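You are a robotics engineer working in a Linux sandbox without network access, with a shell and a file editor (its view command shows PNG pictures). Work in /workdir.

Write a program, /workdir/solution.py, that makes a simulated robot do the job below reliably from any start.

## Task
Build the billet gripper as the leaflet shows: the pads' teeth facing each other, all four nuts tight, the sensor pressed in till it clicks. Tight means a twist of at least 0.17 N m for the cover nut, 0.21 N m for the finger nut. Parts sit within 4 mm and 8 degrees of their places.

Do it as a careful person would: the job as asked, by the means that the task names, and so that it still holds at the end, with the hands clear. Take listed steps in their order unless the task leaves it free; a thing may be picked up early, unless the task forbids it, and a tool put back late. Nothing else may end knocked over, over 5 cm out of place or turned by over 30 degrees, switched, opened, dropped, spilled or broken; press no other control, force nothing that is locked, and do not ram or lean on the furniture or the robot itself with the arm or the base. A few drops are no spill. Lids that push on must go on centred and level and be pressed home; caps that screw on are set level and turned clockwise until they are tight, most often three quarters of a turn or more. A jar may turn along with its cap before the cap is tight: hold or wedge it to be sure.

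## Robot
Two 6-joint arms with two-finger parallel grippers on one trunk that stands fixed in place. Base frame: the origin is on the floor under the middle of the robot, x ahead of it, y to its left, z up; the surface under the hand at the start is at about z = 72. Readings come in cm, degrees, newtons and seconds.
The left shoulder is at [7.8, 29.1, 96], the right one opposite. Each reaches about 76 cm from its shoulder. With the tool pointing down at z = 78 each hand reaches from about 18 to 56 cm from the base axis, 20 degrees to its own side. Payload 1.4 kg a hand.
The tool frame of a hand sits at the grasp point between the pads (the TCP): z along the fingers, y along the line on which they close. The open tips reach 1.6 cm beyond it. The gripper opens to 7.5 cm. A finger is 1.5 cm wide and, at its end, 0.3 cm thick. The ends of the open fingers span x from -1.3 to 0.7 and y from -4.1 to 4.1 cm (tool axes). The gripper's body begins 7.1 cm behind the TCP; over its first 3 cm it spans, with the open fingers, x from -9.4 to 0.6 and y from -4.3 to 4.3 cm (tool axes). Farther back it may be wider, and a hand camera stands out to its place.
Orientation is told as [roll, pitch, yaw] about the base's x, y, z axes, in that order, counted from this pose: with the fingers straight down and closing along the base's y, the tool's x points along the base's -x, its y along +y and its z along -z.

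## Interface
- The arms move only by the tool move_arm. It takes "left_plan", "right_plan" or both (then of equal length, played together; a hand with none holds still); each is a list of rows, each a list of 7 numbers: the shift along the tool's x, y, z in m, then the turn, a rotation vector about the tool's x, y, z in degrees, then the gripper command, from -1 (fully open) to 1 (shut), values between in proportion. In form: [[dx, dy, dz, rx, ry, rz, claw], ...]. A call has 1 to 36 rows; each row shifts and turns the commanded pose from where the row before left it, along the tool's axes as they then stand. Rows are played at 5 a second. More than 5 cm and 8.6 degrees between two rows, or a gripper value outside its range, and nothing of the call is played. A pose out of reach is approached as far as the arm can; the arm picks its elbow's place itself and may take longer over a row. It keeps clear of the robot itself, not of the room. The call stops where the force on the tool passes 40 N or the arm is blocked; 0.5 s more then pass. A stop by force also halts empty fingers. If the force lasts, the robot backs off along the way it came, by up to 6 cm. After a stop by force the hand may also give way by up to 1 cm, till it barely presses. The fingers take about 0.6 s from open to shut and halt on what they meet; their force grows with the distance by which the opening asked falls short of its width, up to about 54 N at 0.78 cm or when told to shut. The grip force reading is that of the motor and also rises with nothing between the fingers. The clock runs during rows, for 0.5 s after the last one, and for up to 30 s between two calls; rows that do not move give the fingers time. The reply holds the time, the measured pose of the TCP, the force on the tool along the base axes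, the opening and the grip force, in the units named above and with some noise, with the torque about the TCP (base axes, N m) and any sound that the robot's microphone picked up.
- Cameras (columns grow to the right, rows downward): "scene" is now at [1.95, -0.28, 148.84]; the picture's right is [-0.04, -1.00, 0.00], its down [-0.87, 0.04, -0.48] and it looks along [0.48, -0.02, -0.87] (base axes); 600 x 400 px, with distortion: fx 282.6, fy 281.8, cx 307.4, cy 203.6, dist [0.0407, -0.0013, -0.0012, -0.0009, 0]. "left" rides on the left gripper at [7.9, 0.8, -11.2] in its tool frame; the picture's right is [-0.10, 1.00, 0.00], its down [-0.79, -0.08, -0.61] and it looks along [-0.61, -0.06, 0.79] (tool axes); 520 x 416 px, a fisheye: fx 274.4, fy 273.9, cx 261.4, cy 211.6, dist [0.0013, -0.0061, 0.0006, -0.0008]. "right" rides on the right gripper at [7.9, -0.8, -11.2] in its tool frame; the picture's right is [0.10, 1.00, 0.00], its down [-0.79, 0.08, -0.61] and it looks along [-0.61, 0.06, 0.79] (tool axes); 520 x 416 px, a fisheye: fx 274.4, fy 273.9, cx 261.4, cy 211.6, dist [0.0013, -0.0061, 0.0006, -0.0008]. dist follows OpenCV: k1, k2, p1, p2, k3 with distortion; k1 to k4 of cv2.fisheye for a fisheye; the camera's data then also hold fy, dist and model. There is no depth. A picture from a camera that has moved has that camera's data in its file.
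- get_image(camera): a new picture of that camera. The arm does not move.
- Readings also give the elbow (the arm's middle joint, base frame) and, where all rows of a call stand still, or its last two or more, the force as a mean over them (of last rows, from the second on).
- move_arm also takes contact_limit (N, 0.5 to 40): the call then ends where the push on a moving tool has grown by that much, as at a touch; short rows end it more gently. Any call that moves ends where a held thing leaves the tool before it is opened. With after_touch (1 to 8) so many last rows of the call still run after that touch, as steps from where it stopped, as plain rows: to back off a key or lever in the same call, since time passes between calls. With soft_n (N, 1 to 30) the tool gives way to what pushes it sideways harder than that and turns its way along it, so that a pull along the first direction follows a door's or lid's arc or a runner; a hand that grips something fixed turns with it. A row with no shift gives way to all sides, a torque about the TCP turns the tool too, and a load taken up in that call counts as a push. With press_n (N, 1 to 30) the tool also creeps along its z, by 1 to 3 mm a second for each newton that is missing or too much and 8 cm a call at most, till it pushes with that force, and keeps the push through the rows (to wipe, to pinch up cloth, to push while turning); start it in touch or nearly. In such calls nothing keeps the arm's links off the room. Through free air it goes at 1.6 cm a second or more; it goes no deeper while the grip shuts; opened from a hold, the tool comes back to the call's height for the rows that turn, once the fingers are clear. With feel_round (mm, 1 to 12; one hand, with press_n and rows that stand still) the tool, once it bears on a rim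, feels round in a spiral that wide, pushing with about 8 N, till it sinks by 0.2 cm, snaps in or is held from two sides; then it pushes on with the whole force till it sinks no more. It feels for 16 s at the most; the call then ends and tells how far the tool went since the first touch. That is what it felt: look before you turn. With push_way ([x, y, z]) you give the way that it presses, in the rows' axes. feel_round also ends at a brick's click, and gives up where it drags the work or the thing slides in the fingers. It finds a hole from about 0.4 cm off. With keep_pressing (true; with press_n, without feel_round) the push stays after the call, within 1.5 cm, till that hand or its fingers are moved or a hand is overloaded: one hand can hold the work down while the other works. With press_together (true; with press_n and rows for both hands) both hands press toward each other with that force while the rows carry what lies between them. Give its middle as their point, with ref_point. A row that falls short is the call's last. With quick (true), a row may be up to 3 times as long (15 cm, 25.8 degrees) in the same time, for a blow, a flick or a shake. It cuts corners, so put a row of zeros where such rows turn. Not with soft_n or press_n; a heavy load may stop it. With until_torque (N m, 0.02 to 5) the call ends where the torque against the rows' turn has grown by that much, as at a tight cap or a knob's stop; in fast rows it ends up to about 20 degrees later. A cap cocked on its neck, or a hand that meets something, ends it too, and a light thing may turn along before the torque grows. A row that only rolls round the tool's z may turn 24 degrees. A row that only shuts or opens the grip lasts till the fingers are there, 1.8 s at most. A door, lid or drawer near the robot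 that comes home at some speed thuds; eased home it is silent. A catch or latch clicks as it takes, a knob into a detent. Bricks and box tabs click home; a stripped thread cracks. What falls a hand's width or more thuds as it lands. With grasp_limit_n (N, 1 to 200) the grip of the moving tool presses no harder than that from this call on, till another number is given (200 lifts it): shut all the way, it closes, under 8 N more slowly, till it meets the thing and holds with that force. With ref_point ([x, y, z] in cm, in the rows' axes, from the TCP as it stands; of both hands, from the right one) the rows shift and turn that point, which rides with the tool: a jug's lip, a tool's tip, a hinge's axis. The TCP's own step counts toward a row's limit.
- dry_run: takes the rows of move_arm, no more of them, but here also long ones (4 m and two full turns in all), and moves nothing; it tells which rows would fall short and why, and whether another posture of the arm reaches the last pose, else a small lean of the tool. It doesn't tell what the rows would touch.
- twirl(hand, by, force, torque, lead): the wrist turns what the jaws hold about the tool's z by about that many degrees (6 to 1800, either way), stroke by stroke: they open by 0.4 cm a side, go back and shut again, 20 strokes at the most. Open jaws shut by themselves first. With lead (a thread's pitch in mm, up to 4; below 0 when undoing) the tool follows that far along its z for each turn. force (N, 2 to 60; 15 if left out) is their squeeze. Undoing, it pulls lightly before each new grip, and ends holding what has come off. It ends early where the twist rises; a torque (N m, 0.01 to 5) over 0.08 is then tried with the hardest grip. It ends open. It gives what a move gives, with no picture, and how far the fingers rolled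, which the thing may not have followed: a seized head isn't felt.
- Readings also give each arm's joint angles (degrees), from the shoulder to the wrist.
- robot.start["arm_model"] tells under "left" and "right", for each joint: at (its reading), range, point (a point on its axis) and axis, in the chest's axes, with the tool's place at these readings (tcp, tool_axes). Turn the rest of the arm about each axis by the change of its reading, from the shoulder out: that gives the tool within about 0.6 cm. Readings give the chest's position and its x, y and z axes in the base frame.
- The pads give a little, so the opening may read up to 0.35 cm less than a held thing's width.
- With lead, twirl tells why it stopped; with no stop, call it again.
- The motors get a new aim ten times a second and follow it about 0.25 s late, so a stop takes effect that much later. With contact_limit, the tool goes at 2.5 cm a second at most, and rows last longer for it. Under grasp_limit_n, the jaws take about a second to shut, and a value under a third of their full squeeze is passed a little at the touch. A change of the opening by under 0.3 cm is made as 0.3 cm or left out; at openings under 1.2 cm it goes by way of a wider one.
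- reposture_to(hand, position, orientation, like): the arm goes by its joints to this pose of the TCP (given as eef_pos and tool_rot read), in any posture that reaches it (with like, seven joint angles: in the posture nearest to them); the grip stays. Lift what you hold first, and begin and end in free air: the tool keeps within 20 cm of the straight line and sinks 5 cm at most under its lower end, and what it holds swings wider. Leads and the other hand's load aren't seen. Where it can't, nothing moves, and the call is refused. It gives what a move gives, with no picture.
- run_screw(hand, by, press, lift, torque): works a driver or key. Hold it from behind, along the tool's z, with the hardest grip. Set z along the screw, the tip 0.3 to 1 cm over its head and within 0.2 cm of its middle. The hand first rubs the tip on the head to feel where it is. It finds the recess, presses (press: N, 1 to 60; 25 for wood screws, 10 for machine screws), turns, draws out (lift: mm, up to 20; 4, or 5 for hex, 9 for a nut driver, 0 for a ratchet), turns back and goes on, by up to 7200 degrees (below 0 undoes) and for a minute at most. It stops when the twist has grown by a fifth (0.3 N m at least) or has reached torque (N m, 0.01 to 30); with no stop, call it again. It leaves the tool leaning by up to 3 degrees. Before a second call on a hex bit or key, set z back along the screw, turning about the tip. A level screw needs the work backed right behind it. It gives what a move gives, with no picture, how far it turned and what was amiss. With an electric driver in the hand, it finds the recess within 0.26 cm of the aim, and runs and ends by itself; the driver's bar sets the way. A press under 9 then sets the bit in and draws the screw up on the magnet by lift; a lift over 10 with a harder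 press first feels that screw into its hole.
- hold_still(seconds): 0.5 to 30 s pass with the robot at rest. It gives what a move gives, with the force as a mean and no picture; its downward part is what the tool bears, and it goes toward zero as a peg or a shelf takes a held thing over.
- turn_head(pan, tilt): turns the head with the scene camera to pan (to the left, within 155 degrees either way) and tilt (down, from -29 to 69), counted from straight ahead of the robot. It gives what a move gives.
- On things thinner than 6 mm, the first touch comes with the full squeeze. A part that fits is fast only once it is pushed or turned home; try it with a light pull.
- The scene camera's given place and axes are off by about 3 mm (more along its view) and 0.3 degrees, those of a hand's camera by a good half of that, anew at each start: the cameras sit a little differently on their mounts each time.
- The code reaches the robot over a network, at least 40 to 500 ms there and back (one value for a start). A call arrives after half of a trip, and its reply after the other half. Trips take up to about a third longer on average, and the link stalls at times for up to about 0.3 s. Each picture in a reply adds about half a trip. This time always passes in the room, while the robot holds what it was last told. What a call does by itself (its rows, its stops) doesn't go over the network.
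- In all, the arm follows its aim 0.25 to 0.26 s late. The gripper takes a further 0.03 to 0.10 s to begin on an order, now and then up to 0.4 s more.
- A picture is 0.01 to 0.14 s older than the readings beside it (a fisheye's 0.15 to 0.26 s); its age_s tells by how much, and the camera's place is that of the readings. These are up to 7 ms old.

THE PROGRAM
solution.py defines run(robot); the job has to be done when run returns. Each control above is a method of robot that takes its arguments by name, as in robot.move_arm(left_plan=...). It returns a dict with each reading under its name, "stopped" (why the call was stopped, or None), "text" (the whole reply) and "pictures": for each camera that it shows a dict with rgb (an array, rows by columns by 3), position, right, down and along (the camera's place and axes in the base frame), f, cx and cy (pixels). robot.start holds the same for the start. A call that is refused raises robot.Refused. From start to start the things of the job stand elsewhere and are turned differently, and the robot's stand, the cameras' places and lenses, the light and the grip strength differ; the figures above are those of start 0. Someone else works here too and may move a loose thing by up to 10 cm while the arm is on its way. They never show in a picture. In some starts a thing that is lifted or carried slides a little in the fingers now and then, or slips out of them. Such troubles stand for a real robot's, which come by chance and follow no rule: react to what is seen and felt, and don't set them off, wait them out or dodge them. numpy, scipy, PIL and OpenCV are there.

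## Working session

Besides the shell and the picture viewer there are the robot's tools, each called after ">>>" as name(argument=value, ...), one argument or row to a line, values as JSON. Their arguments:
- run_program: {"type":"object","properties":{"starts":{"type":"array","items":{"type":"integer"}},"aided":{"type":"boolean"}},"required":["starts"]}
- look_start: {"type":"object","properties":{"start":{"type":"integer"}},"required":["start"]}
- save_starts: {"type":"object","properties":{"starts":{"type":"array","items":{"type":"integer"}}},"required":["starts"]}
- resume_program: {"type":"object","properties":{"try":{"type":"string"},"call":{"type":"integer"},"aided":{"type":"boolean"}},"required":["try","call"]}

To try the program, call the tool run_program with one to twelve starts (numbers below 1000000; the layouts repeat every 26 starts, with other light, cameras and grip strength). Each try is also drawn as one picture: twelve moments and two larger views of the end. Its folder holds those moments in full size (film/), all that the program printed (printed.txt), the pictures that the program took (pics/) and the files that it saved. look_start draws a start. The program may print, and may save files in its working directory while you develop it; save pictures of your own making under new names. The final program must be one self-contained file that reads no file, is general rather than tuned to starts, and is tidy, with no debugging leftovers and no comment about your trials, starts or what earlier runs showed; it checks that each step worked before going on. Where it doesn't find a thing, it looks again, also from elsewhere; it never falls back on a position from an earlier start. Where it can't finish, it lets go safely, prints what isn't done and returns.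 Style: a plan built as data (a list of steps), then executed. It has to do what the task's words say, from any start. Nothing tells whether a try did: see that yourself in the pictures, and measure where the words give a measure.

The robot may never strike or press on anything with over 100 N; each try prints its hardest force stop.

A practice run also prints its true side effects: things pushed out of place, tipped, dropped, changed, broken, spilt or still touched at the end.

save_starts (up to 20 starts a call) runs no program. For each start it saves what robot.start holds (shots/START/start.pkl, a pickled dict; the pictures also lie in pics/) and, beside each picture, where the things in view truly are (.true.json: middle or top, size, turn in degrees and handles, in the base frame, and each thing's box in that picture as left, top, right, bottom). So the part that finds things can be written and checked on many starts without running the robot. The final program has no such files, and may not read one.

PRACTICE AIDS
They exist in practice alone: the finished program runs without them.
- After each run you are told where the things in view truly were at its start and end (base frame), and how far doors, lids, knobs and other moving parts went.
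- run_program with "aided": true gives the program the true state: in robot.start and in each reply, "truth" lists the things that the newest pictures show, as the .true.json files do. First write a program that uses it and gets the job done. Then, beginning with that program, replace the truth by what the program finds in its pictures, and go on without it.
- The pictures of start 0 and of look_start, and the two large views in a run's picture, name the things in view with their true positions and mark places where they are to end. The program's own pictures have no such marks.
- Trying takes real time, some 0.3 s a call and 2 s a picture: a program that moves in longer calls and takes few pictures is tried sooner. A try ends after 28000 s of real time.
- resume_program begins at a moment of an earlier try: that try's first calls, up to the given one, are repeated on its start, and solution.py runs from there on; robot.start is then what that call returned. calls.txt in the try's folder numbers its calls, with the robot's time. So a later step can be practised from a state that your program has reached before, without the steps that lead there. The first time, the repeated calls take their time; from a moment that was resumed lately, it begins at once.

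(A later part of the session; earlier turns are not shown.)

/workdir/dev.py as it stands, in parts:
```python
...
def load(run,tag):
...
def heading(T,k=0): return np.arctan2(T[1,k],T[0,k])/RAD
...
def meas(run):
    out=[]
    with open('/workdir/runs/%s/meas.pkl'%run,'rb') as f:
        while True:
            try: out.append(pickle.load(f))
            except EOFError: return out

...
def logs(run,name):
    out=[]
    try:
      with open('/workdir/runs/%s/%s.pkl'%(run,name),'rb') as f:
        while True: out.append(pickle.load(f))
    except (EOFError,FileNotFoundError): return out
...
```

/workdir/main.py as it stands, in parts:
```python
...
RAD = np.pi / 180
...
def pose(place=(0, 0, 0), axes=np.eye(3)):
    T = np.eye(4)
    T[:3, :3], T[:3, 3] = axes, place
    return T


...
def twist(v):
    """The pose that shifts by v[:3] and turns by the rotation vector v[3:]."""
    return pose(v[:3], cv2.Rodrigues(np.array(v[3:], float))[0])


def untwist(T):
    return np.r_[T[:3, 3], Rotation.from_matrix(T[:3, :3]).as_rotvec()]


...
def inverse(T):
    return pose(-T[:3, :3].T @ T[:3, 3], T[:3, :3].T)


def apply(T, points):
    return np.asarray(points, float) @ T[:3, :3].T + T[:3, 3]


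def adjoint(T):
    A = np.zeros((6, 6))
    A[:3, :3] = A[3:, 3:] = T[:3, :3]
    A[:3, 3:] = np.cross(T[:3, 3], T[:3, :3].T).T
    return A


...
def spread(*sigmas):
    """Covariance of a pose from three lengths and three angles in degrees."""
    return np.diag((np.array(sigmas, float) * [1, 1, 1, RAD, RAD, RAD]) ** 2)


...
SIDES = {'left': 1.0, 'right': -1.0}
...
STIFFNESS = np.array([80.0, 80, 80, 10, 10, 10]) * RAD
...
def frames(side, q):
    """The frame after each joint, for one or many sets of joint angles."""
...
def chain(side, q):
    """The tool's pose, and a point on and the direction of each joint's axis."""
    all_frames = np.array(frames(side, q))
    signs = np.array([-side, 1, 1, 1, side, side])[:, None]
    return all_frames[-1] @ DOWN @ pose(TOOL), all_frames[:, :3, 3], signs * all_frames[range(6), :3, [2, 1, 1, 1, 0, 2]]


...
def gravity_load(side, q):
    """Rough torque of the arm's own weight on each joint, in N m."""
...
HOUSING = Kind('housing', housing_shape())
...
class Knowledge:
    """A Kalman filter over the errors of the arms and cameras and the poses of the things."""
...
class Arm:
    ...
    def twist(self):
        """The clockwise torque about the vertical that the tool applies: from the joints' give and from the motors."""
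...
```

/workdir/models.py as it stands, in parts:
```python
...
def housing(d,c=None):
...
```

```bash
cd /workdir && ls runs | tail -12; for s in 1 2; do echo "=== $s"; head -c 7000 runs/037_start$s/log.txt; done
```

```text
031_start0
032_start0
033_start0
034_start0
035_start0
036_start0
037_start1
037_start2
037_start3
037_start4
038_start3
039_start3
=== 1
== saved 0 at call 43 time 89.2 real 45
stock: housing 1.00 [51.1  3.9 76.3] -0; finger nut 0.87 [ 51.  -13.9  72.8] 0; finger nut 0.84 [39.  -4.3 72.8] 0; pad 0.83 [ 57.2 -17.4  72.8] 56; pad 0.82 [ 54.5 -27.3  72.8] -65; cover nut 0.82 [36.4  4.3 72.7] 0; piston 0.81 [56.3 19.3 75.4] 0; slider 0.79 [30.2 -1.3 74.8] 127; cover 0.78 [68.  39.1 72.5] 95; finger 0.77 [39.  33.9 72.9] 95; slider 0.77 [ 35.4 -19.5  74.8] 39; finger 0.75 [40.8 23.9 72.9] -168; cover nut 0.74 [ 41.5 -24.6  72.7] 0; sensor 0.71 [ 37.3 -11.   72.9] -179; block 0.64 [ 46.9 -29.   73.1] -1; block 0.49 [ 63.8 -14.3  73.1] 83; cover 0.47 [ 71.8 -15.2  72.5] 168; slider 0.45 [68.9 24.8 74.8] 10
#45 carry piston left -0.45 final Grip(point=(0, 0, 5.4), across=0, width=1.1, cost=0, skew=0, short=0) 25.02 25.0
#53 pick miss [ 0.04  0.03  0.18  0.11 -0.16  0.16]
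#54 closed 1.1 1.1
#58 hover [-0.24  0.08  4.58  0.4   0.2  -0.18]
#60 witness [-0.16  0.08  4.56  0.4   0.23 -0.06]
#61 lower [-0.05 -0.13  4.31 -0.17 -0.14 -0.18]
  #62 l sees housing q0.74 n559 blur 0.9 surprise 3.6
#62 own [-0.03 -0.04  4.28 -0.03 -0.24 -0.16]
#63 witness [-0.04 -0.04  4.29  0.01 -0.16 -0.16]
#67 tap [0. 0.] [ 0.   -0.02 -0.17] [0.18 0.15 0.06] [-0.    0.25  3.07  0.85  0.24  0.06]
#68 down [ 0.08 -0.06 -0.01  0.07 -0.36 -0.03]
Done: piston.
== saved 1 at call 72 time 131.5 real 69
   TRUE wedge piston [50.8, 4.0, 78.2] 55.0 0
#76 carry slider left 0.26 final Grip(point=(0, 0, 3.05), across=90, width=2.74, cost=0, skew=0, short=0) 29.98 29.98
  #78 l sees housing q0.75 n32 blur 1.2 surprise 4.0
  #78 l sees slider q0.67 n241 blur 1.6 surprise 4.0
#86 pick miss [ 0.03  0.02  0.    0.39 -0.13 -0.04]
#87 closed 2.74 2.74
   #88 move_arm: ['stopped in row 6 (left hand): the held thing left the tool; the commanded pose is now the measured one']
Trouble: the left hand was stopped: stopped in row 6 (left hand): the held thing left the tool; the commanded pose is now the measured one.
#98 carry slider left 0.24 final Grip(point=(0, 0, 3.05), across=90, width=2.74, cost=0, skew=0, short=0) 29.97 29.97
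  #100 l sees slider q0.67 n239 blur 1.5 surprise 3.7
#106 pick miss [-0.01  0.02 -0.02  0.12  0.15  0.11]
#107 closed 2.74 2.74
#111 hover [-0.33 -0.24  3.19 -0.01  0.58 -0.54]
#113 witness [-0.57 -0.21  3.17 -0.    0.68 -0.69]
#114 lower [-0.38  0.02  2.44  0.38  0.72 -0.2 ]
  #115 l sees housing q0.73 n586 blur 0.7 surprise 5.6
#115 own [-0.39 -0.09  2.48  0.17  0.61 -0.39]
  #116 r sees housing q0.73 n459 blur 0.4 surprise 6.4
#116 witness [-0.4  -0.09  2.48  0.15  0.66 -0.51]
#121 tap [0. 0.] [-0.02  0.04  0.39] [ 0.12 -0.04  0.49] [-0.05  0.05  1.45  0.91  0.09  0.49]
#122 down [-0.04 -0.12  0.09  0.25  0.07  0.05]
Done: left slider.
== saved 2 at call 126 time 220.3 real 111
   TRUE jaw slider [30.3, -1.3, 74.8] 127.0 0
   TRUE jaw slider [50.8, 7.9, 79.4] 90.0 0
#130 carry slider right 1.29 final Grip(point=(0, 0, 3.05), across=90, width=2.74, cost=0, skew=0, short=0) 25.04 24.96
  #132 r sees housing q0.73 n276 blur 0.9 surprise 3.7
  #132 r sees slider q0.67 n241 blur 1.3 surprise 3.7
#139 pick miss [ 0.03 -0.1   0.08 -0.19  0.23  0.07]
#140 closed 2.74 2.74
#144 hover [-0.36  0.39  3.    0.15  0.44  0.83]
#146 witness [-0.44  0.34  2.95  0.13  0.38  0.89]
#147 lower [-0.12  0.06  2.49 -0.24  0.08  0.24]
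#148 own [-0.12  0.08  2.5  -0.23  0.08  0.32]
  #149 l sees housing q0.67 n429 blur 0.3 surprise 4.3
#149 witness [-0.13  0.07  2.51 -0.23  0.07  0.35]
#153 tap [0. 0.] [ 0.02 -0.01  0.2 ] [0.1  0.12 0.27] [-0.09 -0.02  1.28 -0.94  0.26  0.27]
#154 down [ 0.03  0.15  0.03  0.05 -0.37  0.29]
Done: right slider.
== saved 3 at call 158 time 267.6 real 133
   TRUE jaw slider [50.8, 0.2, 79.4] 90.0 0
   TRUE jaw slider [50.8, 7.9, 79.4] 90.0 0
  #160 l sees cover q0.72 n383 blur 10.5 surprise 5.7
#160 carry cover left 12.59 relay Grip(point=(0, 0, 1.2), across=90, width=4.58, cost=6, skew=0, short=0.6) 40.03 40.0
  #162 l sees cover q0.28 n400 blur 1.6 surprise 2.5
  #164 l sees cover q0.73 n289 blur 7.9 surprise 4.2
#164 carry cover left 14.53 relay Grip(point=(0, 0, 1.2), across=90, width=4.58, cost=6, skew=0, short=0.6) 55.05 55.0
  #166 l sees cover q0.70 n381 blur 2.0 surprise 6.2
#168 carry cover left 14.53 relay Grip(point=(0, 0, 1.2), across=90, width=4.58, cost=6, skew=0, short=0.6) 55.03 55.0
  #170 l sees cover q0.70 n383 blur 2.3 surprise 5.9
  #172 l sees cover q0.70 n381 blur 0.8 surprise 4.0
#176 pick miss [-0.03  0.03 -0.01 -0.22 -0.24 -0.08]
#177 closed 4.51 4.58
Trouble: no free way for the left hand.
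Trouble: no free way for the left hand.
Trouble: no free way for the left hand.
Trouble: no free way for the left hand.
Not done: cover, left cover nut, right cover nut, left finger, right finger, left finger nut, right finger nut, left pad, right pad, sensor (gave up after 4 tries).
The hands could not be put away: no free way for the left hand.
=== 2
  #21 l sees housing q0.71 n507 blur 2.5 surprise 3.6
  #31 r sees housing q0.75 n558 blur 2.4 surprise 3.6
  #35 r sees housing q0.76 n498 blur 2.8 surprise 3.6
== saved 0 at call 43 time 87.8 real 47
stock: housing 1.00 [50.5 10.1 76.3] 1; finger nut 0.88 [40.3  0.7 72.8] 0; pad 0.87 [ 58.4 -28.1  72.9] -116; pad 0.86 [51.2 -7.9 72.9] -99; finger nut 0.86 [ 35.  -14.7  72.8] 0; cover 0.85 [39.1 43.9 72.6] 175; piston 0.85 [60.3 24.8 75.5] 0; cover nut 0.84 [37.7 17.8 72.8] 0; cover nut 0.79 [62.3 12.1 72.8] 0; finger 0.78 [36.6 26.5 72.9] 140; slider 0.75 [ 38.1 -25.1  74.9] 49; finger 0.74 [56.9 37.  72.9] 106; sensor 0.69 [ 43.9 -14.1  72.9] 122; slider 0.68 [61.4 -0.5 74.9] 143; block 0.67 [ 46.7 -23.9  73.1] -1; slider 0.49 [68.8 23.3 74.9] 13; block 0.47 [ 73.8 -15.8  73.1] 87; cover 0.47 [70.5 14.9 72.6] 98
  #45 l sees housing q0.70 n511 blur 1.8 surprise 3.9
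#45 carry piston left -0.44 final Grip(point=(0, 0, 5.4), across=0, width=1.1, cost=0, skew=0, short=0) 25.01 25.0
#53 pick miss [-0.07  0.   -0.18 -0.48  0.47 -0.  ]
#54 closed 1.09 1.1
  #58 l sees housing q0.72 n507 blur 1.4 surprise 4.4
#58 hover [-0.09  0.02  4.73  0.4  -0.06 -0.07]
#60 witness [-0.13  0.02  4.76  0.43  0.01 -0.08]
#61 lower [ 0.06 -0.22  4.37 -0.2  -0.5  -0.21]
#62 own [ 0.07 -0.21  4.38 -0.12 -0.54 -0.24]
#63 witness [ 0.07 -0.21  4.38 -0.1  -0.49 -0.23]
#67 tap [0. 0.] [-0.02 -0.   -0.05] [ 0.15 -0.05 -0.08] [-0.03  0.03  3.16  0.78  0.12 -0.08]
#68 down [-0.07 -0.06 -0.06  0.37  0.05 -0.14]
Done: piston.
== saved 1 at call 72 time 131.5 real 71
   TRUE wedge piston [50.8, 8.9, 78.2] -151.0 0
#76 carry slider left 2.33 final Grip(point=(0, 0, 3.05), across=90, width=2.74, cost=0, skew=0, short=0) 44.99 44.98
  #78 l sees slider q0.63 n257 blur 2.7 surprise 4.7
#86 pick miss [-0.12  0.03 -0.2  -0.06  0.81 -0.64]
#87 closed 2.73 2.74
  #89 l sees slider(held) q0.65 n251 blur 2.1 surprise 4.4
  #91 l sees housing q0.71 n507 blur 1.7 surprise 3.6
#91 hover [-0.32 -0.22  2.95 -0.11  0.6  -0.88]
  #93 r sees slider(held) q0.57 n59 blur 1.3 surprise 5.0
#93 witness [-0.86 -0.15  3.05 -0.1   0.7  -0.86]
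#94 lower [-0.43  0.07  2.06  0.12  0.68 -0.27]
#95 own [-0.46  0.07  2.03  0.1   0.57 -0.36]
  #96 r sees slider(held) q0.54 n48 blur 0.7 surprise 0.8
#96 witness [-0.47  0.07  2.03  0.13  0.58 -0.27]
#100 tap [0. 0.] [-0.05  0.   -0.  ] [ 0.2  -0.18  0.01] [-0.02 -0.08  1.36  0.52  0.59  0.01]
#101 down [-0.06 -0.22 -0.08  0.18 -0.02 -0.16]
  #105 l sees housing q0.69 n510 blur 1.3 surprise 3.7
Done: left slider.
== saved 2 at call 105 time 182.6 real 96
   TRUE jaw slider [61.2, -0.6, 74.8] 127.0 0
   TRUE jaw slider [50.8, 12.9, 79.4] 90.0 0
#107 carry slider right 1.99 final Grip(point=(0, 0, 3.05), across=90, width=2.74, cost=0, skew=0, short=0) 40.03 39.96
  #114 r sees housing q0.68 n181 blur 1.9 surprise 3.8
#118 pick miss [-0.16 -0.08  0.04 -0.14  0.45  0.21]
#119 closed 2.73 2.74
   #124 move_arm: ['stopped in row 3 (right hand): the held thing left the tool; the commanded pose is now the measured one']
Trouble: the right hand was stopped on its way: stopped in row 3 (right hand): the held thing left the tool; the commanded pose is now the measured one.
#134 carry slider right 1.88 final Grip(point=(0, 0, 3.05), across=90, width=2.74, cost=0, skew=0, short=0) 40.02 39.96
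#141 pick miss [-0.01  0.05  0.28  0.38  0.22  0.3 ]
#142 closed 2.73 2.74
#146 hover [-0.18 -0.11  3.06 -0.11  0.78  0.21]
  #148 l sees slider(held) q0.58 n64 blur 1.0 surprise 3.6
#148 witness [ 0.01 -0.1   2.95 -0.13  0.74  0.22]
#149 lower [-0.04  0.06  2.74  0.01  0.21 -0.14]
#150 own [-0.03  0.03  2.72 -0.01  0.17 -0.16]
#151 witness [-0.01  0.03  2.71 -0.01  0.14 -0.12]
#157 tap [0. 0.] [ 0.02  0.03 -0.03] [ 0.2   0.   -0.21] [ 0.05 -0.14  1.32 -0.55  0.63 -0.21]
#158 down [ 0.03  0.06  0.08 -0.01  0.17 -0.04]
Done: right slider.
== saved 3 at call 162 time 267.6 real 137
   TRUE jaw slider [50.8, 5.1, 79.4] 91.0 0
   TRUE jaw slider [50.8, 12.9, 79.4] 90.0 0
#164 carry cover left 0.41 final Grip(point=(0, 0, 0.9), across=0, width=5.6, cost=0.0, skew=0, short=0) 19.99 20.03
  #168 l sees cover q0.76 n262 blur 0.5 surprise 3.9
#170 pick miss [ 0.03  0.01 -0.01 -0.18  0.09 -0.06]
#171 closed 5.59 5.6
#177 hover [-0.2  -0.18  4.81 -0.03 -0.14 -0.17]
#179 witness [-0.17 -0.2   4.8   0.16  0.04 -0.21]
#180 lower [-0.09 -0.04  4.17  0.14 -0.14 -0.22]
#181 own [-0.09 -0.04  4.17  0.11 -0.2  -0.22]
#182 witness [-0.09 -0.06  4.16  0.15 -0.15 -0.23]
#188 tap [0. 0.] [ 0.01 -0.08 -0.  ] [ 0.25 -0.2  -0.04] [ 0.01 -0.1   2.74  0.26  0.44 -0.04]
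#189 down [ 0.03 -0.05 -0.08 -0.02  0.01  0.03]
Done: cover.
== saved 4 at call 193 time 316.9 real 163
   TRUE cover plate [50.9, 8.9, 79.1] 90.0 0
#195 carry cover nut left -0.7 final Grip(point=(0, 0, 1.05), across=0, width=2.4, cost=0, skew=0, short=0) 15.0 14.96
#202 pick miss [-0.03  0.05  0.09  0.17  0.25  0.02]
#203 closed 2.23 2.4
#205 stroke 15.49 [  95 -120] 60
#209 hover [-0.17 -0.15  2.19 -0.35  0.52 -0.21]
#210 lower [-0.03  0.02  1.5  -0.23 -0.08 -0.05]
#211 own [-0.05 -0.04  1.49 -0.42  0.02 -0.03]
#217 tap [0. 0.] [ 0.05 -0.03 -0.17] [ 0.12 -0.13 -0.17] [ 0.11 -0.13  0.99 -0.2  -0.33 -0.17]
#222 tap [-0.04  0.04] [-0.03 -0.01  0.01] [0.11 0.01 0.06] [ 0.11  0.01  1.02 -0.17 -0.07  0.06]
#227 tap [ 0.01 -0.08] [-0.04 -0.12  0.03] [ 0.06 -0.16  0.03] [-0.08 -0.12  0.62 -0.32  0.34  0.03]
#229 turned [ -0.09  -0.18   0.53  -0.32   0.66 178.66]
#230 pulled [ -0.07  -0.23   0.59  -0.31   0.8  178.75]
#234 stroke left 0.0 100 -125 0.54
#242 stroke -125 4.82 2.27 0.06 [-0.15, -0.06, 0.09] [0.05 0.12 0.2 ]
#245 start [-0.   -0.07  0.09]
#247 stroke -125 4.2 2.27 0.07 [-0.18, -0.12, 0.07] [0.01 0.03 0.11]
#250 start [-0.08  0.02 -0.02]
#252 stroke -125 3.57 2.25 0.03 [-0.14, -0.09, 0.0] [ 0.02  0.1  -0.02]
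#255 start [ 0.08 -0.09  0.01]
#257 stroke -125 2.95 2.29 0.04 [0.04, 0.2, 0.06] [-0.03 -0.07 -0.03]
#260 start [ 0.01  0.   -0.02]
#262 stroke -125 2.32 2.25 0.1 [-0.09, -0.12, 0.11] [-0.08 -0.11 -0.01]
#265 start [0.03 0.03 0.11]
#267 stroke -125 1.7 2.29 0.06 [-0.16, -0.09, 0.06] [-0.06 -0.04  0.1 ]
#270 start [-0.11  0.03 -0.1 ]
#272 stroke -125 1.07 2.25 0.07 [-0.01, 0.14, 0.09] [-0.08 -0.1  -0.17]
#275 start [ 0.01 -0.14  0.09]
#277 stroke -34.7 0.7 2.29 0.05 [-0.07, 0.11, 0.04] [-0.02 -0.01  0.02]
#278 stroke -49.7 0.66 2.29 0.07 [-0.05, 0.02, 0.08] [-0.   -0.03  0.01]
#279 stroke -64.7 0.62 2.29 0.08 [-0.01, 0.16, 0.07] [-0. -0. -0.]
#280 stroke -79.7 0.57 2.29 0.09 [-0.01, -0.04, 0.09] [ 0.01 -0.01 -0.  ]
#281 stroke -94.7 0.53 2.29 0.06 [0.04, -0.07, 0.1] [-0.03 -0.1  -0.01]
#282 stroke -109.7 0.49 2.29 0.05 [0.03, 0.21, 0.09] [-0.07 -0.13 -0.01]
#283 stroke -124.7 0.45 2.29 0.05 [-0.12, -0.19, 0.07] [-0.05 -0.18  0.04]
#284 stroke -125.0 0.45 2.29 0.04 [-0.1, 0.03, 0.05] [-0.04 -0.12  0.01]
#287 start [-0.    0.06 -0.01]
#289 stroke 85 0.41 2.25 0.07 [0.11, -0.13, 0.1] [0.06 0.13 0.03]
#290 stroke 70 0.37 2.25 0.07 [-0.04, -0.26, 0.07] [ 0.1  -0.01  0.0
```

View /workdir/runs/037_start4/film.png

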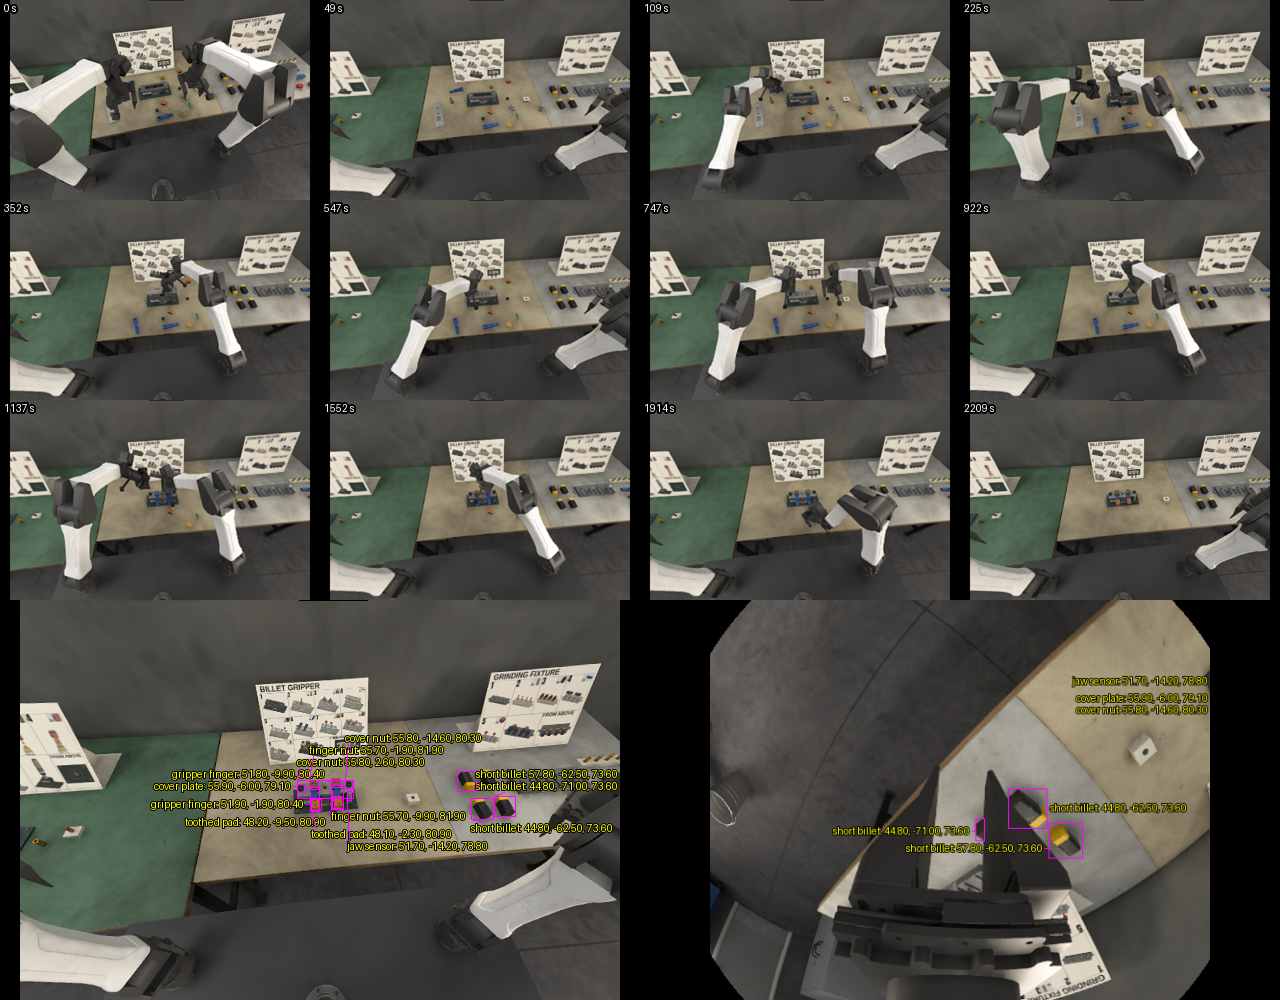

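```bash
cd /workdir && ls *.py && cat > a1.py <<'E'
from dev import *
from scipy.optimize import least_squares
import json,re
def data(run,arm):
    return [m for m in meas(run) if m['arm']==arm and m['kind']=='housing' and m['quality']>0.62 and m['told'][0,0]+m['told'][1,1]>3e3]
for run in ['037_start1','037_start2','037_start3','037_start4']:
    for arm in ('left','right'):
        D=data(run,arm); print(run,arm,len(D),np.ptp([d['q'] for d in D],axis=0))
d=D[3]; print(np.sqrt(np.diag(np.linalg.inv(d['told']))))
E
python a1.py; grep -c . runs/037_start*/log.txt; grep -h "surprise [4-9]" runs/037_start4/log.txt | head -40
```

```text
ba.py
ba0.py
chk.py
dev.py
ds.py
e1.py
ed.py
geo.py
kin.py
main.py
models.py
mont.py
mot.py
plot.py
solution.py
t1.py
t10.py
t11.py
t12.py
t13.py
t14.py
t15.py
t2.py
t3.py
t4.py
t5.py
t6.py
t7.py
t8.py
t9.py
tr.py
vis.py
037_start1 left 26 [ 63.49  65.56 110.7   94.85  84.23 210.09]
037_start1 right 18 [ 42.35  59.55 108.03  85.16  75.2  152.03]
037_start2 left 30 [ 57.96  77.18 113.78  96.78  90.24 215.8 ]
037_start2 right 24 [ 46.53  58.51 113.28  93.47  86.6  176.43]
037_start3 left 28 [ 54.24  58.5  104.24  93.25  88.87 217.05]
037_start3 right 32 [ 44.29  63.94 113.71  93.89  84.21 226.47]
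037_start4 left 57 [ 52.15  61.66  97.41  87.95  82.86 140.55]
037_start4 right 79 [ 62.64  70.14 118.87 134.48  87.78 213.13]
[0.01 0.03 0.01 0.   0.   0.  ]
runs/037_start1/log.txt:74
runs/037_start2/log.txt:146
runs/037_start3/log.txt:255
runs/037_start4/log.txt:559
  #167 r sees slider q0.68 n244 blur 1.3 surprise 4.8
  #191 l sees cover q0.78 n285 blur 1.1 surprise 4.8
  #244 l sees housing q0.70 n337 blur 1.1 surprise 4.0
  #459 r sees housing q0.70 n385 blur 1.2 surprise 4.1
  #604 r sees housing q0.74 n184 blur 0.7 surprise 8.4
  #621 r sees finger q0.72 n292 blur 1.7 surprise 4.3
  #1048 r sees pad q0.73 n69 blur 1.8 surprise 6.2
  #1091 r sees finger q0.70 n134 blur 0.8 surprise 4.5
  #1147 l sees housing q0.71 n189 blur 1.1 surprise 4.4
  #1202 r sees housing q0.74 n339 blur 0.7 surprise 4.3
```

```bash
cd /workdir && cat > a1.py <<'E'
from dev import *
from scipy.optimize import minimize
def data(run,arm):
    return [m for m in meas(run) if m['arm']==arm and m['kind']=='housing' and m['quality']>0.62 and m['told'][0,0]+m['told'][1,1]>3e3]
HT={'037_start1':(50.8,4.0),'037_start2':(50.8,8.9),'037_start3':(55.85,None),'037_start4':(55.9,-6)}
def build(run,arm):
    side=SIDES[arm]; D=data(run,arm)
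    b=load(run,'0'); H=b.housing.pose.copy(); A=[a for a in b.arms if a.name==arm][0]; e=b.knowledge.errors[A.slot].copy(); e[18:24]=0
    for it in range(3):
        rows=[];ys=[];Rs=[];F=[]
        for d in D:
            q=d['q']; lag=d['cmd']-q; load_=gravity_load(side,q)-STIFFNESS*lag
            E=np.hstack([np.eye(6),np.diag(load_),np.diag(np.tanh(lag/0.2))])
            T,pts,ax=chain(side,q+E@e[:18]); Jq=np.vstack([np.cross(pts,ax).T,ax.T])*RAD
            C=T@d['mount']@twist(e[24:]); seen=inverse(C)@H
            Ai=adjoint(inverse(H)); y=untwist(inverse(seen)@d['T'])
            Jq=-Ai@Jq; Jm=-Ai@adjoint(C)
            mid=apply(seen,HOUSING.middle); bias=spread(*[2e-4*np.linalg.norm(mid)]*3,*[1.5/24]*3); bias[:3,:3]+=np.outer(mid,mid)*(0.1/24**1.15)**2
            ab=adjoint(inverse(seen)@pose(mid))
            fr=frames(side,q+E@e[:18])
            F.append(dict(q=q,lag=lag,load=load_,g=gravity_load(side,q),Jq=Jq,Jm=Jm,Jl=[-Ai@adjoint(f) for f in fr],y=y+Jq@E@e[:18]+Jm@e[24:],E=E,R0=np.linalg.inv(d['told']+1e-6*np.eye(6)),B=ab@bias@ab.T,c=d['c'],ab=ab,mid=mid))
            rows.append(np.hstack([Jq@E,Jm,np.eye(6)])); Rs.append(F[-1]['R0']+F[-1]['B']+Jq@np.diag(Knowledge.ARM_SIGMAS[3]**2)@Jq.T)
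        S=Knowledge.ARM_SIGMAS; P=np.diag(1/(np.r_[S[0],S[1],S[2],S[4],1,1,.2,.001,.001,.03]**2+1e-10))
        x=np.linalg.solve(P+sum(J.T@np.linalg.solve(R,J) for J,R in zip(rows,Rs)),sum(J.T@np.linalg.solve(R,f['y']) for J,R,f in zip(rows,Rs,F)))
        if it<2: e[:18]=x[:18]; e[24:]=x[18:24]; H=H@twist(x[24:])
    return F,x,H
if __name__=='__main__':
  out={}
  for run in HT:
    for arm in ('left','right'):
        F,x,H=build(run,arm); out[run,arm]=F; print(run,arm,H[:3,3],round(heading(H),2),x[:6],x[6:12],x[12:18],x[18:21])
  pickle.dump(out,open('a1.pkl','wb'))
E
python a1.py
cat > a2.py <<'E'
from dev import *
from scipy.optimize import minimize
from scipy.linalg import block_diag,cho_factor,cho_solve
out=pickle.load(open('a1.pkl','rb')); S=Knowledge.ARM_SIGMAS
def comps(F):
    n=len(F); K={}
    def lin(f): J=np.vstack([f(d) for d in F]); return J@J.T
    K['fixed']=lin(lambda d:np.hstack([d['Jq']@d['E']*np.r_[S[0],S[1],S[2]],d['Jm']*S[4],np.diag([1,1,.2,.001,.001,.03])]))
    K['R0']=block_diag(*[d['R0'] for d in F]); K['B']=block_diag(*[d['B'] for d in F])
    Q=np.array([d['q'] for d in F]); path=np.vstack([np.zeros(6),np.cumsum(np.abs(np.diff(Q,axis=0)),0)])
    for j in range(6):
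        J=np.concatenate([d['Jq'][:,j] for d in F]); JJ=np.outer(J,J)
        dp=np.abs(path[:,None]-path[None]); K['pass%d'%j]=JJ*np.kron(np.exp(-dp[...,j]/15-dp.sum(-1)/90),np.ones((6,6)))*S[3][j]**2
        for L in (8,40): K['gp%d_%d'%(L,j)]=JJ*np.kron(np.exp(-.5*((Q[:,None,j]-Q[None,:,j])/L)**2),np.ones((6,6)))*.1**2
    K['linkshift']=lin(lambda d:np.hstack([J[:,:3] for J in d['Jl']])*.05); K['linkturn']=lin(lambda d:np.hstack([J[:,3:] for J in d['Jl']])*.1*RAD)
    K['scale']=lin(lambda d:(d['ab'][:,:3]@d['mid'])[:,None]*.003)
    K['lag']=lin(lambda d:d['Jq']*d['lag']*.1)
    return K,np.concatenate([d['y'] for d in F])
C=[comps(F[:45]) for F in out.values()]
def nll(w,grad=None):
    t=0; g=dict.fromkeys(grad or [],0.)
    for K,y in C:
        M=sum(K[k]*v for k,v in w.items()); c=cho_factor(M); a=cho_solve(c,y); t+=.5*y@a+np.log(np.diag(c[0])).sum()
        if grad:
            W=cho_solve(c,np.eye(len(y)))-np.outer(a,a)
            for k in grad: g[k]+=.5*(W*K[k]).sum()*w[k]
    return t,g
base=dict.fromkeys(['fixed','R0','B']+['pass%d'%j for j in range(6)],1.)
print('base',nll(base)[0])
def opt(keys):
    def f(x):
        t,g=nll({**base,**dict(zip(keys,np.exp(x)))},keys); return t,np.array([g[k] for k in keys])
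    r=minimize(f,np.zeros(len(keys)),jac=True,method='L-BFGS-B',bounds=[(-9,6)]*len(keys),options=dict(maxiter=25)); print(round(r.fun,1),{k:round(float(np.exp(v/2)),2) for k,v in zip(keys,r.x)})
k0=list(base); opt(k0); opt(k0+['linkshift','linkturn','scale','lag']); opt(list(C[0][0]))
E
python a2.py
```

```text
037_start1 left [50.86  3.63 71.77] -0.15 [-0.18 -0.12  0.27 -1.23 -1.27 -0.71] [0.   0.03 0.04 0.28 0.12 0.01] [-0.14  0.    0.03 -0.02  0.02 -0.02] [ 0.07 -0.06 -0.3 ]
037_start1 right [50.91  3.96 71.98] -0.23 [-0.06 -0.48  0.17 -0.42  0.1   0.28] [ 0.    0.05  0.03  0.15 -0.    0.01] [-0.08  0.01  0.02 -0.04 -0.01 -0.05] [ 0.2  -0.07  0.13]
037_start2 left [49.83  9.25 72.13] 0.44 [-0.3  -0.09 -0.04  2.66  0.44  1.99] [ 0.    0.04  0.    0.27  0.18 -0.  ] [-0.15 -0.01  0.   -0.   -0.05 -0.04] [0.   0.11 0.62]
037_start2 right [51.27  9.25 72.25] 0.4 [ 0.34 -0.93 -0.09 -1.58  0.94 -0.35] [-0.    0.05  0.03  0.21  0.2  -0.  ] [-0.07  0.05  0.02  0.01 -0.02  0.03] [0.05 0.11 0.11]
037_start3 left [54.39  4.31 72.09] 0.48 [-0.35  0.    0.12  3.99  0.36 -0.56] [ 0.    0.06 -0.   -0.01 -0.06  0.  ] [-0.1   0.01 -0.02 -0.04 -0.02 -0.  ] [ 0.06 -0.16  0.13]
037_start3 right [55.09  4.54 72.44] 0.35 [ 0.08 -0.67 -0.2   1.39 -0.87  1.13] [ 0.    0.05  0.04  0.09  0.19 -0.  ] [-0.11  0.01  0.02 -0.02 -0.02  0.02] [ 0.14 -0.01 -0.2 ]
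037_start4 left [56.56 -6.14 72.03] -0.17 [ 0.13 -0.29 -0.32 -1.91  0.55  1.37] [ 0.    0.04  0.02  0.21  0.41 -0.  ] [-0.11  0.02  0.01  0.02  0.08 -0.  ] [-0.08  0.18  0.08]
037_start4 right [55.92 -6.1  72.01] -0.1 [-0.15 -0.48  0.17 -0.67 -0.39 -1.12] [-0.    0.04  0.03  0.19  0.3   0.01] [-0.1   0.01  0.01 -0.   -0.05 -0.01] [0.02 0.04 0.07]
base -5393.300169399762
-6132.7 {'fixed': 0.52, 'R0': 0.01, 'B': 0.55, 'pass0': 3.58, 'pass1': 1.09, 'pass2': 1.47, 'pass3': 1.17, 'pass4': 1.28, 'pass5': 0.8}
-6147.3 {'fixed': 0.47, 'R0': 0.01, 'B': 0.53, 'pass0': 3.58, 'pass1': 0.97, 'pass2': 1.57, 'pass3': 1.15, 'pass4': 1.28, 'pass5': 0.72, 'linkshift': 0.82, 'linkturn': 0.62, 'scale': 0.1, 'lag': 0.01}
-6151.4 {'fixed': 0.47, 'R0': 0.01, 'B': 0.51, 'pass0': 3.61, 'gp8_0': 0.07, 'gp40_0': 0.27, 'pass1': 0.95, 'gp8_1': 0.07, 'gp40_1': 0.91, 'pass2': 1.59, 'gp8_2': 0.03, 'gp40_2': 0.92, 'pass3': 1.16, 'gp8_3': 0.04, 'gp40_3': 0.18, 'pass4': 1.19, 'gp8_4': 0.32, 'gp40_4': 1.06, 'pass5': 0.67, 'gp8_5': 0.25, 'gp40_5': 0.18, 'linkshift': 0.71, 'linkturn': 0.67, 'scale': 0.1, 'lag': 0.01}
```

```bash
cd /workdir && cat > a3.py <<'E'
from dev import *
from scipy.linalg import block_diag
out=pickle.load(open('a1.pkl','rb')); S=Knowledge.ARM_SIGMAS
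for (run,arm) in [('037_start4','right'),('037_start1','left')]:
    F=out[run,arm]; n=len(F); PL=[p for p in logs(run,'play') if p['arm']==arm]; FO={p['c']:p for p in logs(run,'follow') if p['arm']==arm}
    s2=S[2].copy(); s2[0]=0
    J=np.vstack([np.hstack([d['Jq']@d['E']*np.r_[S[0],S[1],s2],d['Jm']*S[4],np.diag([1,1,.2,.001,.001,.03])]) for d in F])
    sig=np.array([.3,.04,.06,.09,.1,.06])
    Jp=block_diag(*[d['Jq']*sig for d in F]); M=J@J.T+Jp@Jp.T+block_diag(*[.3*d['B']+.1*d['R0'] for d in F])
    a=np.linalg.solve(M,np.concatenate([d['y'] for d in F])); e=(Jp.T@a).reshape(n,6)*sig
    for d,ee in zip(F,e):
        P=[p for p in PL if p['c']<=d['c']][-3:]
        f=FO.get(P[-1]['c'])
        print(d['c'],'e0 %5.2f'%ee[0],'lag %5.2f'%d['lag'][0],'q0 %6.1f'%d['q'][0],'dq',np.array([(p['q1']-p['q0'])[0] for p in P]),'last leg %.2f'%(f['b']-f['a'])[0] if f else '',ee[1:])
E
python a3.py
```

```text
29 e0  0.18 lag -0.19 q0   27.0 dq [-69.06  83.38] last leg -0.04 [-0.01 -0.04  0.1   0.09  0.08]
31 e0 -0.03 lag -0.06 q0   45.4 dq [-69.06  83.38  18.35] last leg 0.00 [ 0.03 -0.01  0.02  0.16 -0.01]
33 e0  0.13 lag -0.34 q0   21.4 dq [ 83.38  18.35 -23.95] last leg -24.07 [-0.02  0.01 -0.01 -0.05 -0.  ]
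35 e0  0.05 lag -0.09 q0   -3.3 dq [ 18.35 -23.95 -24.76] last leg -24.69 [-0.   -0.   -0.   -0.1   0.01]
37 e0 -0.02 lag -0.04 q0   12.2 dq [-23.95 -24.76  15.5 ] last leg 15.14 [-0.09 -0.11 -0.03 -0.03 -0.03]
39 e0 -0.12 lag -0.01 q0   43.6 dq [-24.76  15.5   31.46] last leg 31.25 [-0.01 -0.    0.03 -0.1  -0.02]
42 e0  0.04 lag -0.17 q0   13.6 dq [ 15.5   31.46 -30.01] last leg 0.10 [-0.03  0.02  0.07  0.19 -0.06]
81 e0  0.06 lag  0.16 q0    8.8 dq [-30.01 -69.01  64.11] last leg 0.00 [-0.01 -0.02  0.   -0.13  0.01]
84 e0  0.03 lag  0.17 q0    8.8 dq [-30.01 -69.01  64.11] last leg 0.00 [-0.01 -0.01 -0.01 -0.17  0.01]
93 e0  0.11 lag -0.04 q0    6.3 dq [-69.01  64.11  -2.45] last leg 0.00 [-0.    0.   -0.02 -0.02 -0.01]
95 e0  0.01 lag  0.21 q0   12.1 dq [64.11 -2.45  5.85] last leg 0.00 [ 0.04  0.04 -0.05  0.09 -0.  ]
97 e0 -0.03 lag  0.09 q0   12.2 dq [-2.45  5.85  0.13]  [ 0.01  0.02 -0.08  0.07 -0.02]
104 e0 -0.08 lag  0.10 q0   12.3 dq [-0.01  0.05 -0.1 ] last leg 0.00 [ 0.03  0.01 -0.09  0.07  0.01]
108 e0 -0.11 lag  0.08 q0   32.6 dq [ 0.05 -0.1  20.22] last leg 0.00 [ 0.    0.   -0.04 -0.04  0.  ]
112 e0 -0.10 lag -0.01 q0   32.6 dq [-0.1  20.22  0.03] last leg 0.01 [-0.01 -0.02  0.   -0.03 -0.01]
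160 e0 -0.04 lag -0.02 q0   32.7 dq [0.01 0.02 0.02] last leg 0.00 [ 0.01  0.01  0.03 -0.03  0.05]
173 e0  0.07 lag -0.01 q0   23.3 dq [-0.12  0.15 53.27] last leg 0.00 [-0.01 -0.02  0.09 -0.    0.05]
177 e0  0.08 lag  0.04 q0   23.3 dq [ 0.15 53.27  0.01] last leg 0.02 [-0.01 -0.03  0.08  0.09  0.09]
187 e0  0.01 lag -0.04 q0   23.4 dq [-0.04  0.03  0.03] last leg 0.00 [-0.01 -0.02  0.09  0.07  0.09]
209 e0  0.00 lag -0.00 q0   59.3 dq [ 0.03  0.03 35.95] last leg 35.69 [-0.01 -0.01  0.02  0.02  0.02]
223 e0 -0.03 lag -0.06 q0   15.1 dq [  0.03  -0.08 -44.94] last leg 0.00 [-0.    0.01 -0.07 -0.08  0.01]
445 e0 -0.02 lag -0.11 q0    6.2 dq [ -0.07 -70.3   61.48] last leg 0.00 [ 0.01  0.   -0.05 -0.03 -0.  ]
447 e0  0.06 lag -0.07 q0    6.1 dq [-70.3   61.48  -0.1 ] last leg 0.00 [ 0.04  0.03 -0.06 -0.02 -0.01]
449 e0  0.12 lag  0.01 q0    6.0 dq [61.48 -0.1  -0.09]  [ 0.05  0.03 -0.1  -0.01 -0.01]
455 e0  0.12 lag -0.06 q0    6.1 dq [-0.05  0.04  0.03] last leg 0.00 [ 0.01  0.01 -0.06 -0.05 -0.02]
459 e0 -0.11 lag  0.14 q0   15.2 dq [0.04 0.03 9.14] last leg 9.03 [-0.    0.02 -0.05  0.14 -0.03]
461 e0 -0.07 lag  0.11 q0   15.2 dq [ 0.03  9.14 -0.06] last leg 0.03 [-0.01  0.01 -0.01  0.1   0.02]
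472 e0  0.00 lag  0.02 q0   21.1 dq [-0.06  0.04 -0.03] last leg -0.01 [-0.01  0.    0.05  0.02 -0.02]
474 e0  0.07 lag -0.17 q0   13.7 dq [ 0.04 -0.03 -7.43] last leg 0.00 [-0.01 -0.01  0.04 -0.1  -0.  ]
581 e0 -0.09 lag  0.00 q0   14.7 dq [ 0.29 -0.01 -0.  ] last leg 0.00 [ 0.    0.01 -0.03  0.07 -0.03]
583 e0  0.07 lag -0.39 q0   58.0 dq [-0.01 -0.   43.31] last leg 0.00 [-0.01  0.01  0.04  0.01 -0.  ]
585 e0  0.07 lag -0.31 q0   57.4 dq [-0.   43.31 -0.59] last leg 0.00 [-0.01  0.01  0.09 -0.02 -0.05]
587 e0  0.09 lag -0.21 q0   57.3 dq [43.31 -0.59 -0.15] last leg -0.18 [ 0.    0.02  0.05 -0.01 -0.01]
589 e0  0.01 lag -0.06 q0   36.7 dq [ -0.59  -0.15 -20.54] last leg 0.00 [-0.02  0.    0.04  0.02 -0.01]
591 e0  0.08 lag -0.14 q0   32.8 dq [ -0.15 -20.54  -3.88] last leg 0.00 [ 0.    0.02  0.03  0.04 -0.  ]
593 e0  0.10 lag -0.22 q0   32.9 dq [-20.54  -3.88   0.08]  [ 0.    0.02  0.04  0.07 -0.  ]
598 e0 -0.04 lag -0.17 q0   32.9 dq [-0.15  0.05  0.15] last leg 0.00 [ 0.03  0.01  0.05  0.11 -0.  ]
600 e0 -0.11 lag  0.10 q0   33.4 dq [0.05 0.15 0.41] last leg 0.28 [0.   0.01 0.01 0.07 0.01]
604 e0  0.05 lag -0.10 q0   33.2 dq [ 0.15  0.41 -0.2 ] last leg -0.16 [ 0.01  0.03 -0.   -0.02  0.05]
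615 e0  0.04 lag  0.02 q0   33.2 dq [-0.03  0.02 -0.02] last leg 0.00 [0.02 0.03 0.01 0.02 0.04]
619 e0  0.05 lag -0.07 q0   53.1 dq [ 0.02 -0.02 19.92] last leg 0.00 [-0.01  0.01  0.03  0.    0.  ]
621 e0 -0.18 lag  0.17 q0   54.1 dq [-0.02 19.92  0.99] last leg 0.00 [ 0.03  0.01 -0.07 -0.15 -0.05]
625 e0 -0.08 lag  0.13 q0   54.1 dq [ 0.08 -0.03  0.  ]  [ 0.02  0.01 -0.01 -0.1  -0.03]
631 e0 -0.08 lag  0.08 q0   54.4 dq [ 0.01  0.04 -0.08] last leg 0.00 [ 0.01  0.01  0.02 -0.09 -0.04]
633 e0  0.12 lag -0.05 q0   25.6 dq [  0.04  -0.08 -28.84] last leg -28.63 [ 0.01  0.01  0.   -0.03  0.04]
637 e0  0.09 lag -0.11 q0   25.6 dq [ -0.08 -28.84   0.03] last leg -0.04 [-0.01 -0.01 -0.    0.01  0.04]
645 e0  0.10 lag  0.03 q0   25.6 dq [-0.12 -0.02 -0.03] last leg 0.00 [ 0.   -0.    0.01  0.02  0.02]
660 e0 -0.16 lag  0.13 q0   27.7 dq [ 0.03  0.07 13.92] last leg 13.80 [-0.   -0.02 -0.04  0.01  0.01]
662 e0 -0.15 lag  0.06 q0   27.7 dq [ 0.07 13.92 -0.07] last leg -0.01 [ 0.    0.   -0.    0.    0.02]
676 e0 -0.02 lag  0.00 q0   34.4 dq [-0.02 -0.09 -0.01] last leg -0.00 [ 0.    0.01  0.03 -0.02  0.02]
678 e0  0.10 lag -0.27 q0   21.7 dq [ -0.09  -0.01 -12.76] last leg 0.00 [0.01 0.02 0.04 0.   0.01]
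857 e0 -0.09 lag -0.02 q0   24.2 dq [0.51 0.03 0.02] last leg 0.00 [ 0.03  0.01 -0.07  0.11  0.  ]
859 e0  0.09 lag -0.05 q0   16.5 dq [ 0.03  0.02 -7.77] last leg -7.57 [ 0.   -0.   -0.01 -0.11 -0.05]
861 e0  0.06 lag -0.25 q0   12.7 dq [ 0.02 -7.77 -3.75] last leg 0.05 [ 0.01 -0.   -0.01 -0.03  0.02]
867 e0 -0.03 lag -0.24 q0   12.7 dq [0.05 0.02 0.02]  [-0.   -0.01 -0.02 -0.01 -0.02]
874 e0 -0.05 lag -0.14 q0   12.6 dq [0.   0.   0.14] last leg 0.00 [-0.01 -0.01 -0.    0.01 -0.  ]
876 e0 -0.15 lag  0.08 q0   18.8 dq [0.   0.14 6.15] last leg 5.98 [ 0.    0.01 -0.03  0.07 -0.02]
878 e0 -0.12 lag -0.25 q0   18.7 dq [ 0.14  6.15 -0.02] last leg -0.14 [-0.01 -0.02 -0.02  0.05 -0.03]
892 e0 -0.03 lag -0.06 q0   29.2 dq [0.09 0.   0.06] last leg 0.00 [ 0.    0.02  0.06  0.01 -0.01]
894 e0  0.11 lag -0.10 q0   15.8 dq [  0.     0.06 -13.47] last leg 0.00 [ 0.04  0.02 -0.02  0.01 -0.06]
1038 e0 -0.08 lag -0.02 q0   17.1 dq [ 0.4  -0.07  0.01] last leg 0.00 [ 0.01 -0.01  0.01  0.07 -0.06]
1040 e0  0.02 lag  0.01 q0    1.8 dq [ -0.07   0.01 -15.31] last leg 0.00 [ 0.   -0.01 -0.02 -0.    0.01]
1050 e0 -0.13 lag  0.25 q0   -0.1 dq [ 0.03 -0.08  2.51] last leg 2.50 [ 0.   -0.02 -0.05  0.03 -0.01]
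1067 e0 -0.09 lag -0.31 q0   34.9 dq [-0.02  0.05 37.32] last leg 0.00 [-0.06  0.   -0.04  0.09 -0.03]
1091 e0 -0.07 lag  0.12 q0    6.7 dq [  0.05 -90.13  61.86] last leg 3.28 [ 0.02 -0.01 -0.09  0.07 -0.04]
1094 e0 -0.15 lag  0.11 q0    6.7 dq [  0.05 -90.13  61.86] last leg 3.28 [ 0.   -0.02 -0.06  0.01 -0.03]
1108 e0 -0.00 lag  0.20 q0   33.5 dq [-90.13  61.86  26.73] last leg 0.00 [-0.01  0.    0.05 -0.01  0.01]
1120 e0  0.08 lag  0.02 q0   33.3 dq [-0.29  0.01 -0.02] last leg 0.00 [-0.02 -0.01  0.04 -0.04  0.01]
1169 e0  0.16 lag -0.40 q0   26.4 dq [ 0.06  0.06 -0.42] last leg -0.57 [-0.02 -0.02  0.04 -0.01 -0.  ]
1173 e0  0.19 lag -0.17 q0   25.9 dq [ 0.06 -0.42 -0.44] last leg -0.36 [-0.01 -0.02  0.03  0.01  0.  ]
1184 e0  0.08 lag -0.02 q0   26.0 dq [-0.02  0.01  0.03] last leg 0.00 [-0.01 -0.    0.06  0.07  0.02]
1188 e0  0.05 lag  0.05 q0   -0.5 dq [  0.03 -24.58  -1.93] last leg 0.02 [ 0.01 -0.01 -0.05 -0.02  0.03]
1190 e0  0.05 lag  0.05 q0   -0.5 dq [-24.58  -1.93   0.  ]  [ 0.03  0.02 -0.06 -0.01  0.03]
1195 e0  0.09 lag  0.07 q0   -0.7 dq [ 0.1  -0.14 -0.09] last leg 0.00 [ 0.02  0.02 -0.01 -0.02  0.01]
1198 e0 -0.13 lag  0.15 q0   20.6 dq [-0.14 -0.09 21.33] last leg 0.00 [ 0.   -0.02 -0.01 -0.06  0.02]
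1202 e0 -0.23 lag  0.21 q0   20.8 dq [-0.09 21.33  0.15] last leg 0.19 [-0.02 -0.02 -0.01 -0.11 -0.04]
1212 e0 -0.10 lag -0.02 q0   20.7 dq [ 0.1  -0.05  0.  ] last leg -0.01 [ 0.01 -0.02  0.05 -0.11 -0.02]
1214 e0  0.08 lag -0.19 q0   19.3 dq [-0.05  0.   -1.47] last leg 0.00 [-0.02 -0.01  0.   -0.08  0.01]
1230 e0 -0.02 lag  0.04 q0   19.1 dq [-0.08 -0.02 -0.05] last leg 0.00 [-0.03 -0.    0.   -0.09  0.  ]
13 e0  0.17 lag -0.14 q0   33.1 dq [-62.2   89.12] last leg 0.00 [ 0.03 -0.01  0.03 -0.09 -0.03]
15 e0 -0.13 lag  0.42 q0   49.4 dq [-62.2   89.12  16.31] last leg 0.00 [ 0.02  0.01  0.01  0.04 -0.06]
17 e0  0.01 lag -0.08 q0   18.3 dq [ 89.12  16.31 -31.13] last leg -30.84 [ 0.    0.04 -0.03 -0.05 -0.  ]
19 e0 -0.14 lag  0.34 q0   23.2 dq [ 16.31 -31.13   4.9 ] last leg 4.93 [-0.01  0.03 -0.    0.03  0.01]
21 e0  0.05 lag  0.05 q0   -2.8 dq [-31.13   4.9  -26.05] last leg 0.00 [ 0.03  0.03 -0.01 -0.01  0.01]
23 e0 -0.02 lag  0.03 q0   34.8 dq [  4.9  -26.05  37.63] last leg 0.00 [ 0.01 -0.01 -0.04  0.03  0.03]
25 e0  0.08 lag  0.09 q0   26.0 dq [-26.05  37.63  -8.83] last leg 0.00 [-0.01  0.02  0.01 -0.02  0.02]
45 e0  0.07 lag -0.18 q0   11.8 dq [ -8.83 -81.48  67.39] last leg 0.00 [-0.02 -0.01 -0.07 -0.07  0.02]
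47 e0 -0.11 lag  0.05 q0   12.3 dq [-81.48  67.39   0.47] last leg 0.00 [-0.02 -0.01 -0.1  -0.08  0.04]
49 e0 -0.09 lag  0.08 q0   12.3 dq [67.39  0.47 -0.03]  [-0.02 -0.01 -0.08 -0.03 -0.  ]
56 e0 -0.03 lag  0.00 q0   12.3 dq [ 0.   -0.02 -0.08] last leg 0.00 [-0.01 -0.01 -0.1  -0.05  0.04]
58 e0 -0.04 lag  0.12 q0   30.7 dq [-0.02 -0.08 18.36] last leg 18.21 [-0.   -0.   -0.03 -0.02  0.01]
62 e0  0.15 lag -0.19 q0   30.5 dq [-0.08 18.36 -0.21] last leg -0.21 [ 0.02 -0.01 -0.02  0.09 -0.06]
72 e0  0.04 lag -0.02 q0   30.6 dq [0.05 0.04 0.05] last leg 0.00 [-0.01 -0.02 -0.01  0.06 -0.05]
76 e0  0.03 lag -0.07 q0   59.7 dq [ 0.04  0.05 29.14] last leg 0.00 [-0.01  0.    0.06 -0.02 -0.02]
78 e0 -0.20 lag  0.03 q0   60.3 dq [ 0.05 29.14  0.57] last leg 0.00 [ 0.    0.01  0.02  0.02 -0.  ]
84 e0 -0.21 lag  0.06 q0   60.3 dq [ 0.06 -0.02 -0.01]  [0.   0.02 0.03 0.03 0.  ]
98 e0  0.09 lag -0.48 q0   60.0 dq [  -0.01 -115.86  115.59] last leg 0.00 [-0.01  0.02  0.09 -0.05  0.01]
100 e0 -0.11 lag -0.19 q0   60.7 dq [-115.86  115.59    0.66] last leg 0.00 [-0.    0.02  0.04  0.04  0.  ]
104 e0 -0.13 lag -0.11 q0   60.6 dq [-0.02 -0.03 -0.03]  [0.   0.03 0.06 0.08 0.  ]
109 e0 -0.03 lag  0.06 q0   60.6 dq [ 0.01  0.04 -0.03] last leg 0.00 [0.   0.02 0.04 0.06 0.02]
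111 e0  0.13 lag -0.20 q0   29.5 dq [  0.04  -0.03 -31.14] last leg 0.00 [ 0.01 -0.03 -0.03 -0.    0.  ]
115 e0  0.22 lag -0.31 q0   29.3 dq [ -0.03 -31.14  -0.2 ] last leg -0.27 [ 0.02 -0.04 -0.   -0.07 -0.02]
126 e0  0.09 lag  0.02 q0   29.4 dq [-0.11  0.01 -0.02] last leg 0.00 [-0.   -0.03  0.05 -0.05  0.01]
146 e0  0.07 lag  0.05 q0   15.9 dq [ -0.02 -85.65  72.19] last leg 0.00 [-0.01 -0.02  0.04  0.05  0.02]
149 e0  0.05 lag  0.01 q0   15.9 dq [ -0.02 -85.65  72.19] last leg 0.00 [-0.02 -0.03  0.06  0.08 -0.01]
```

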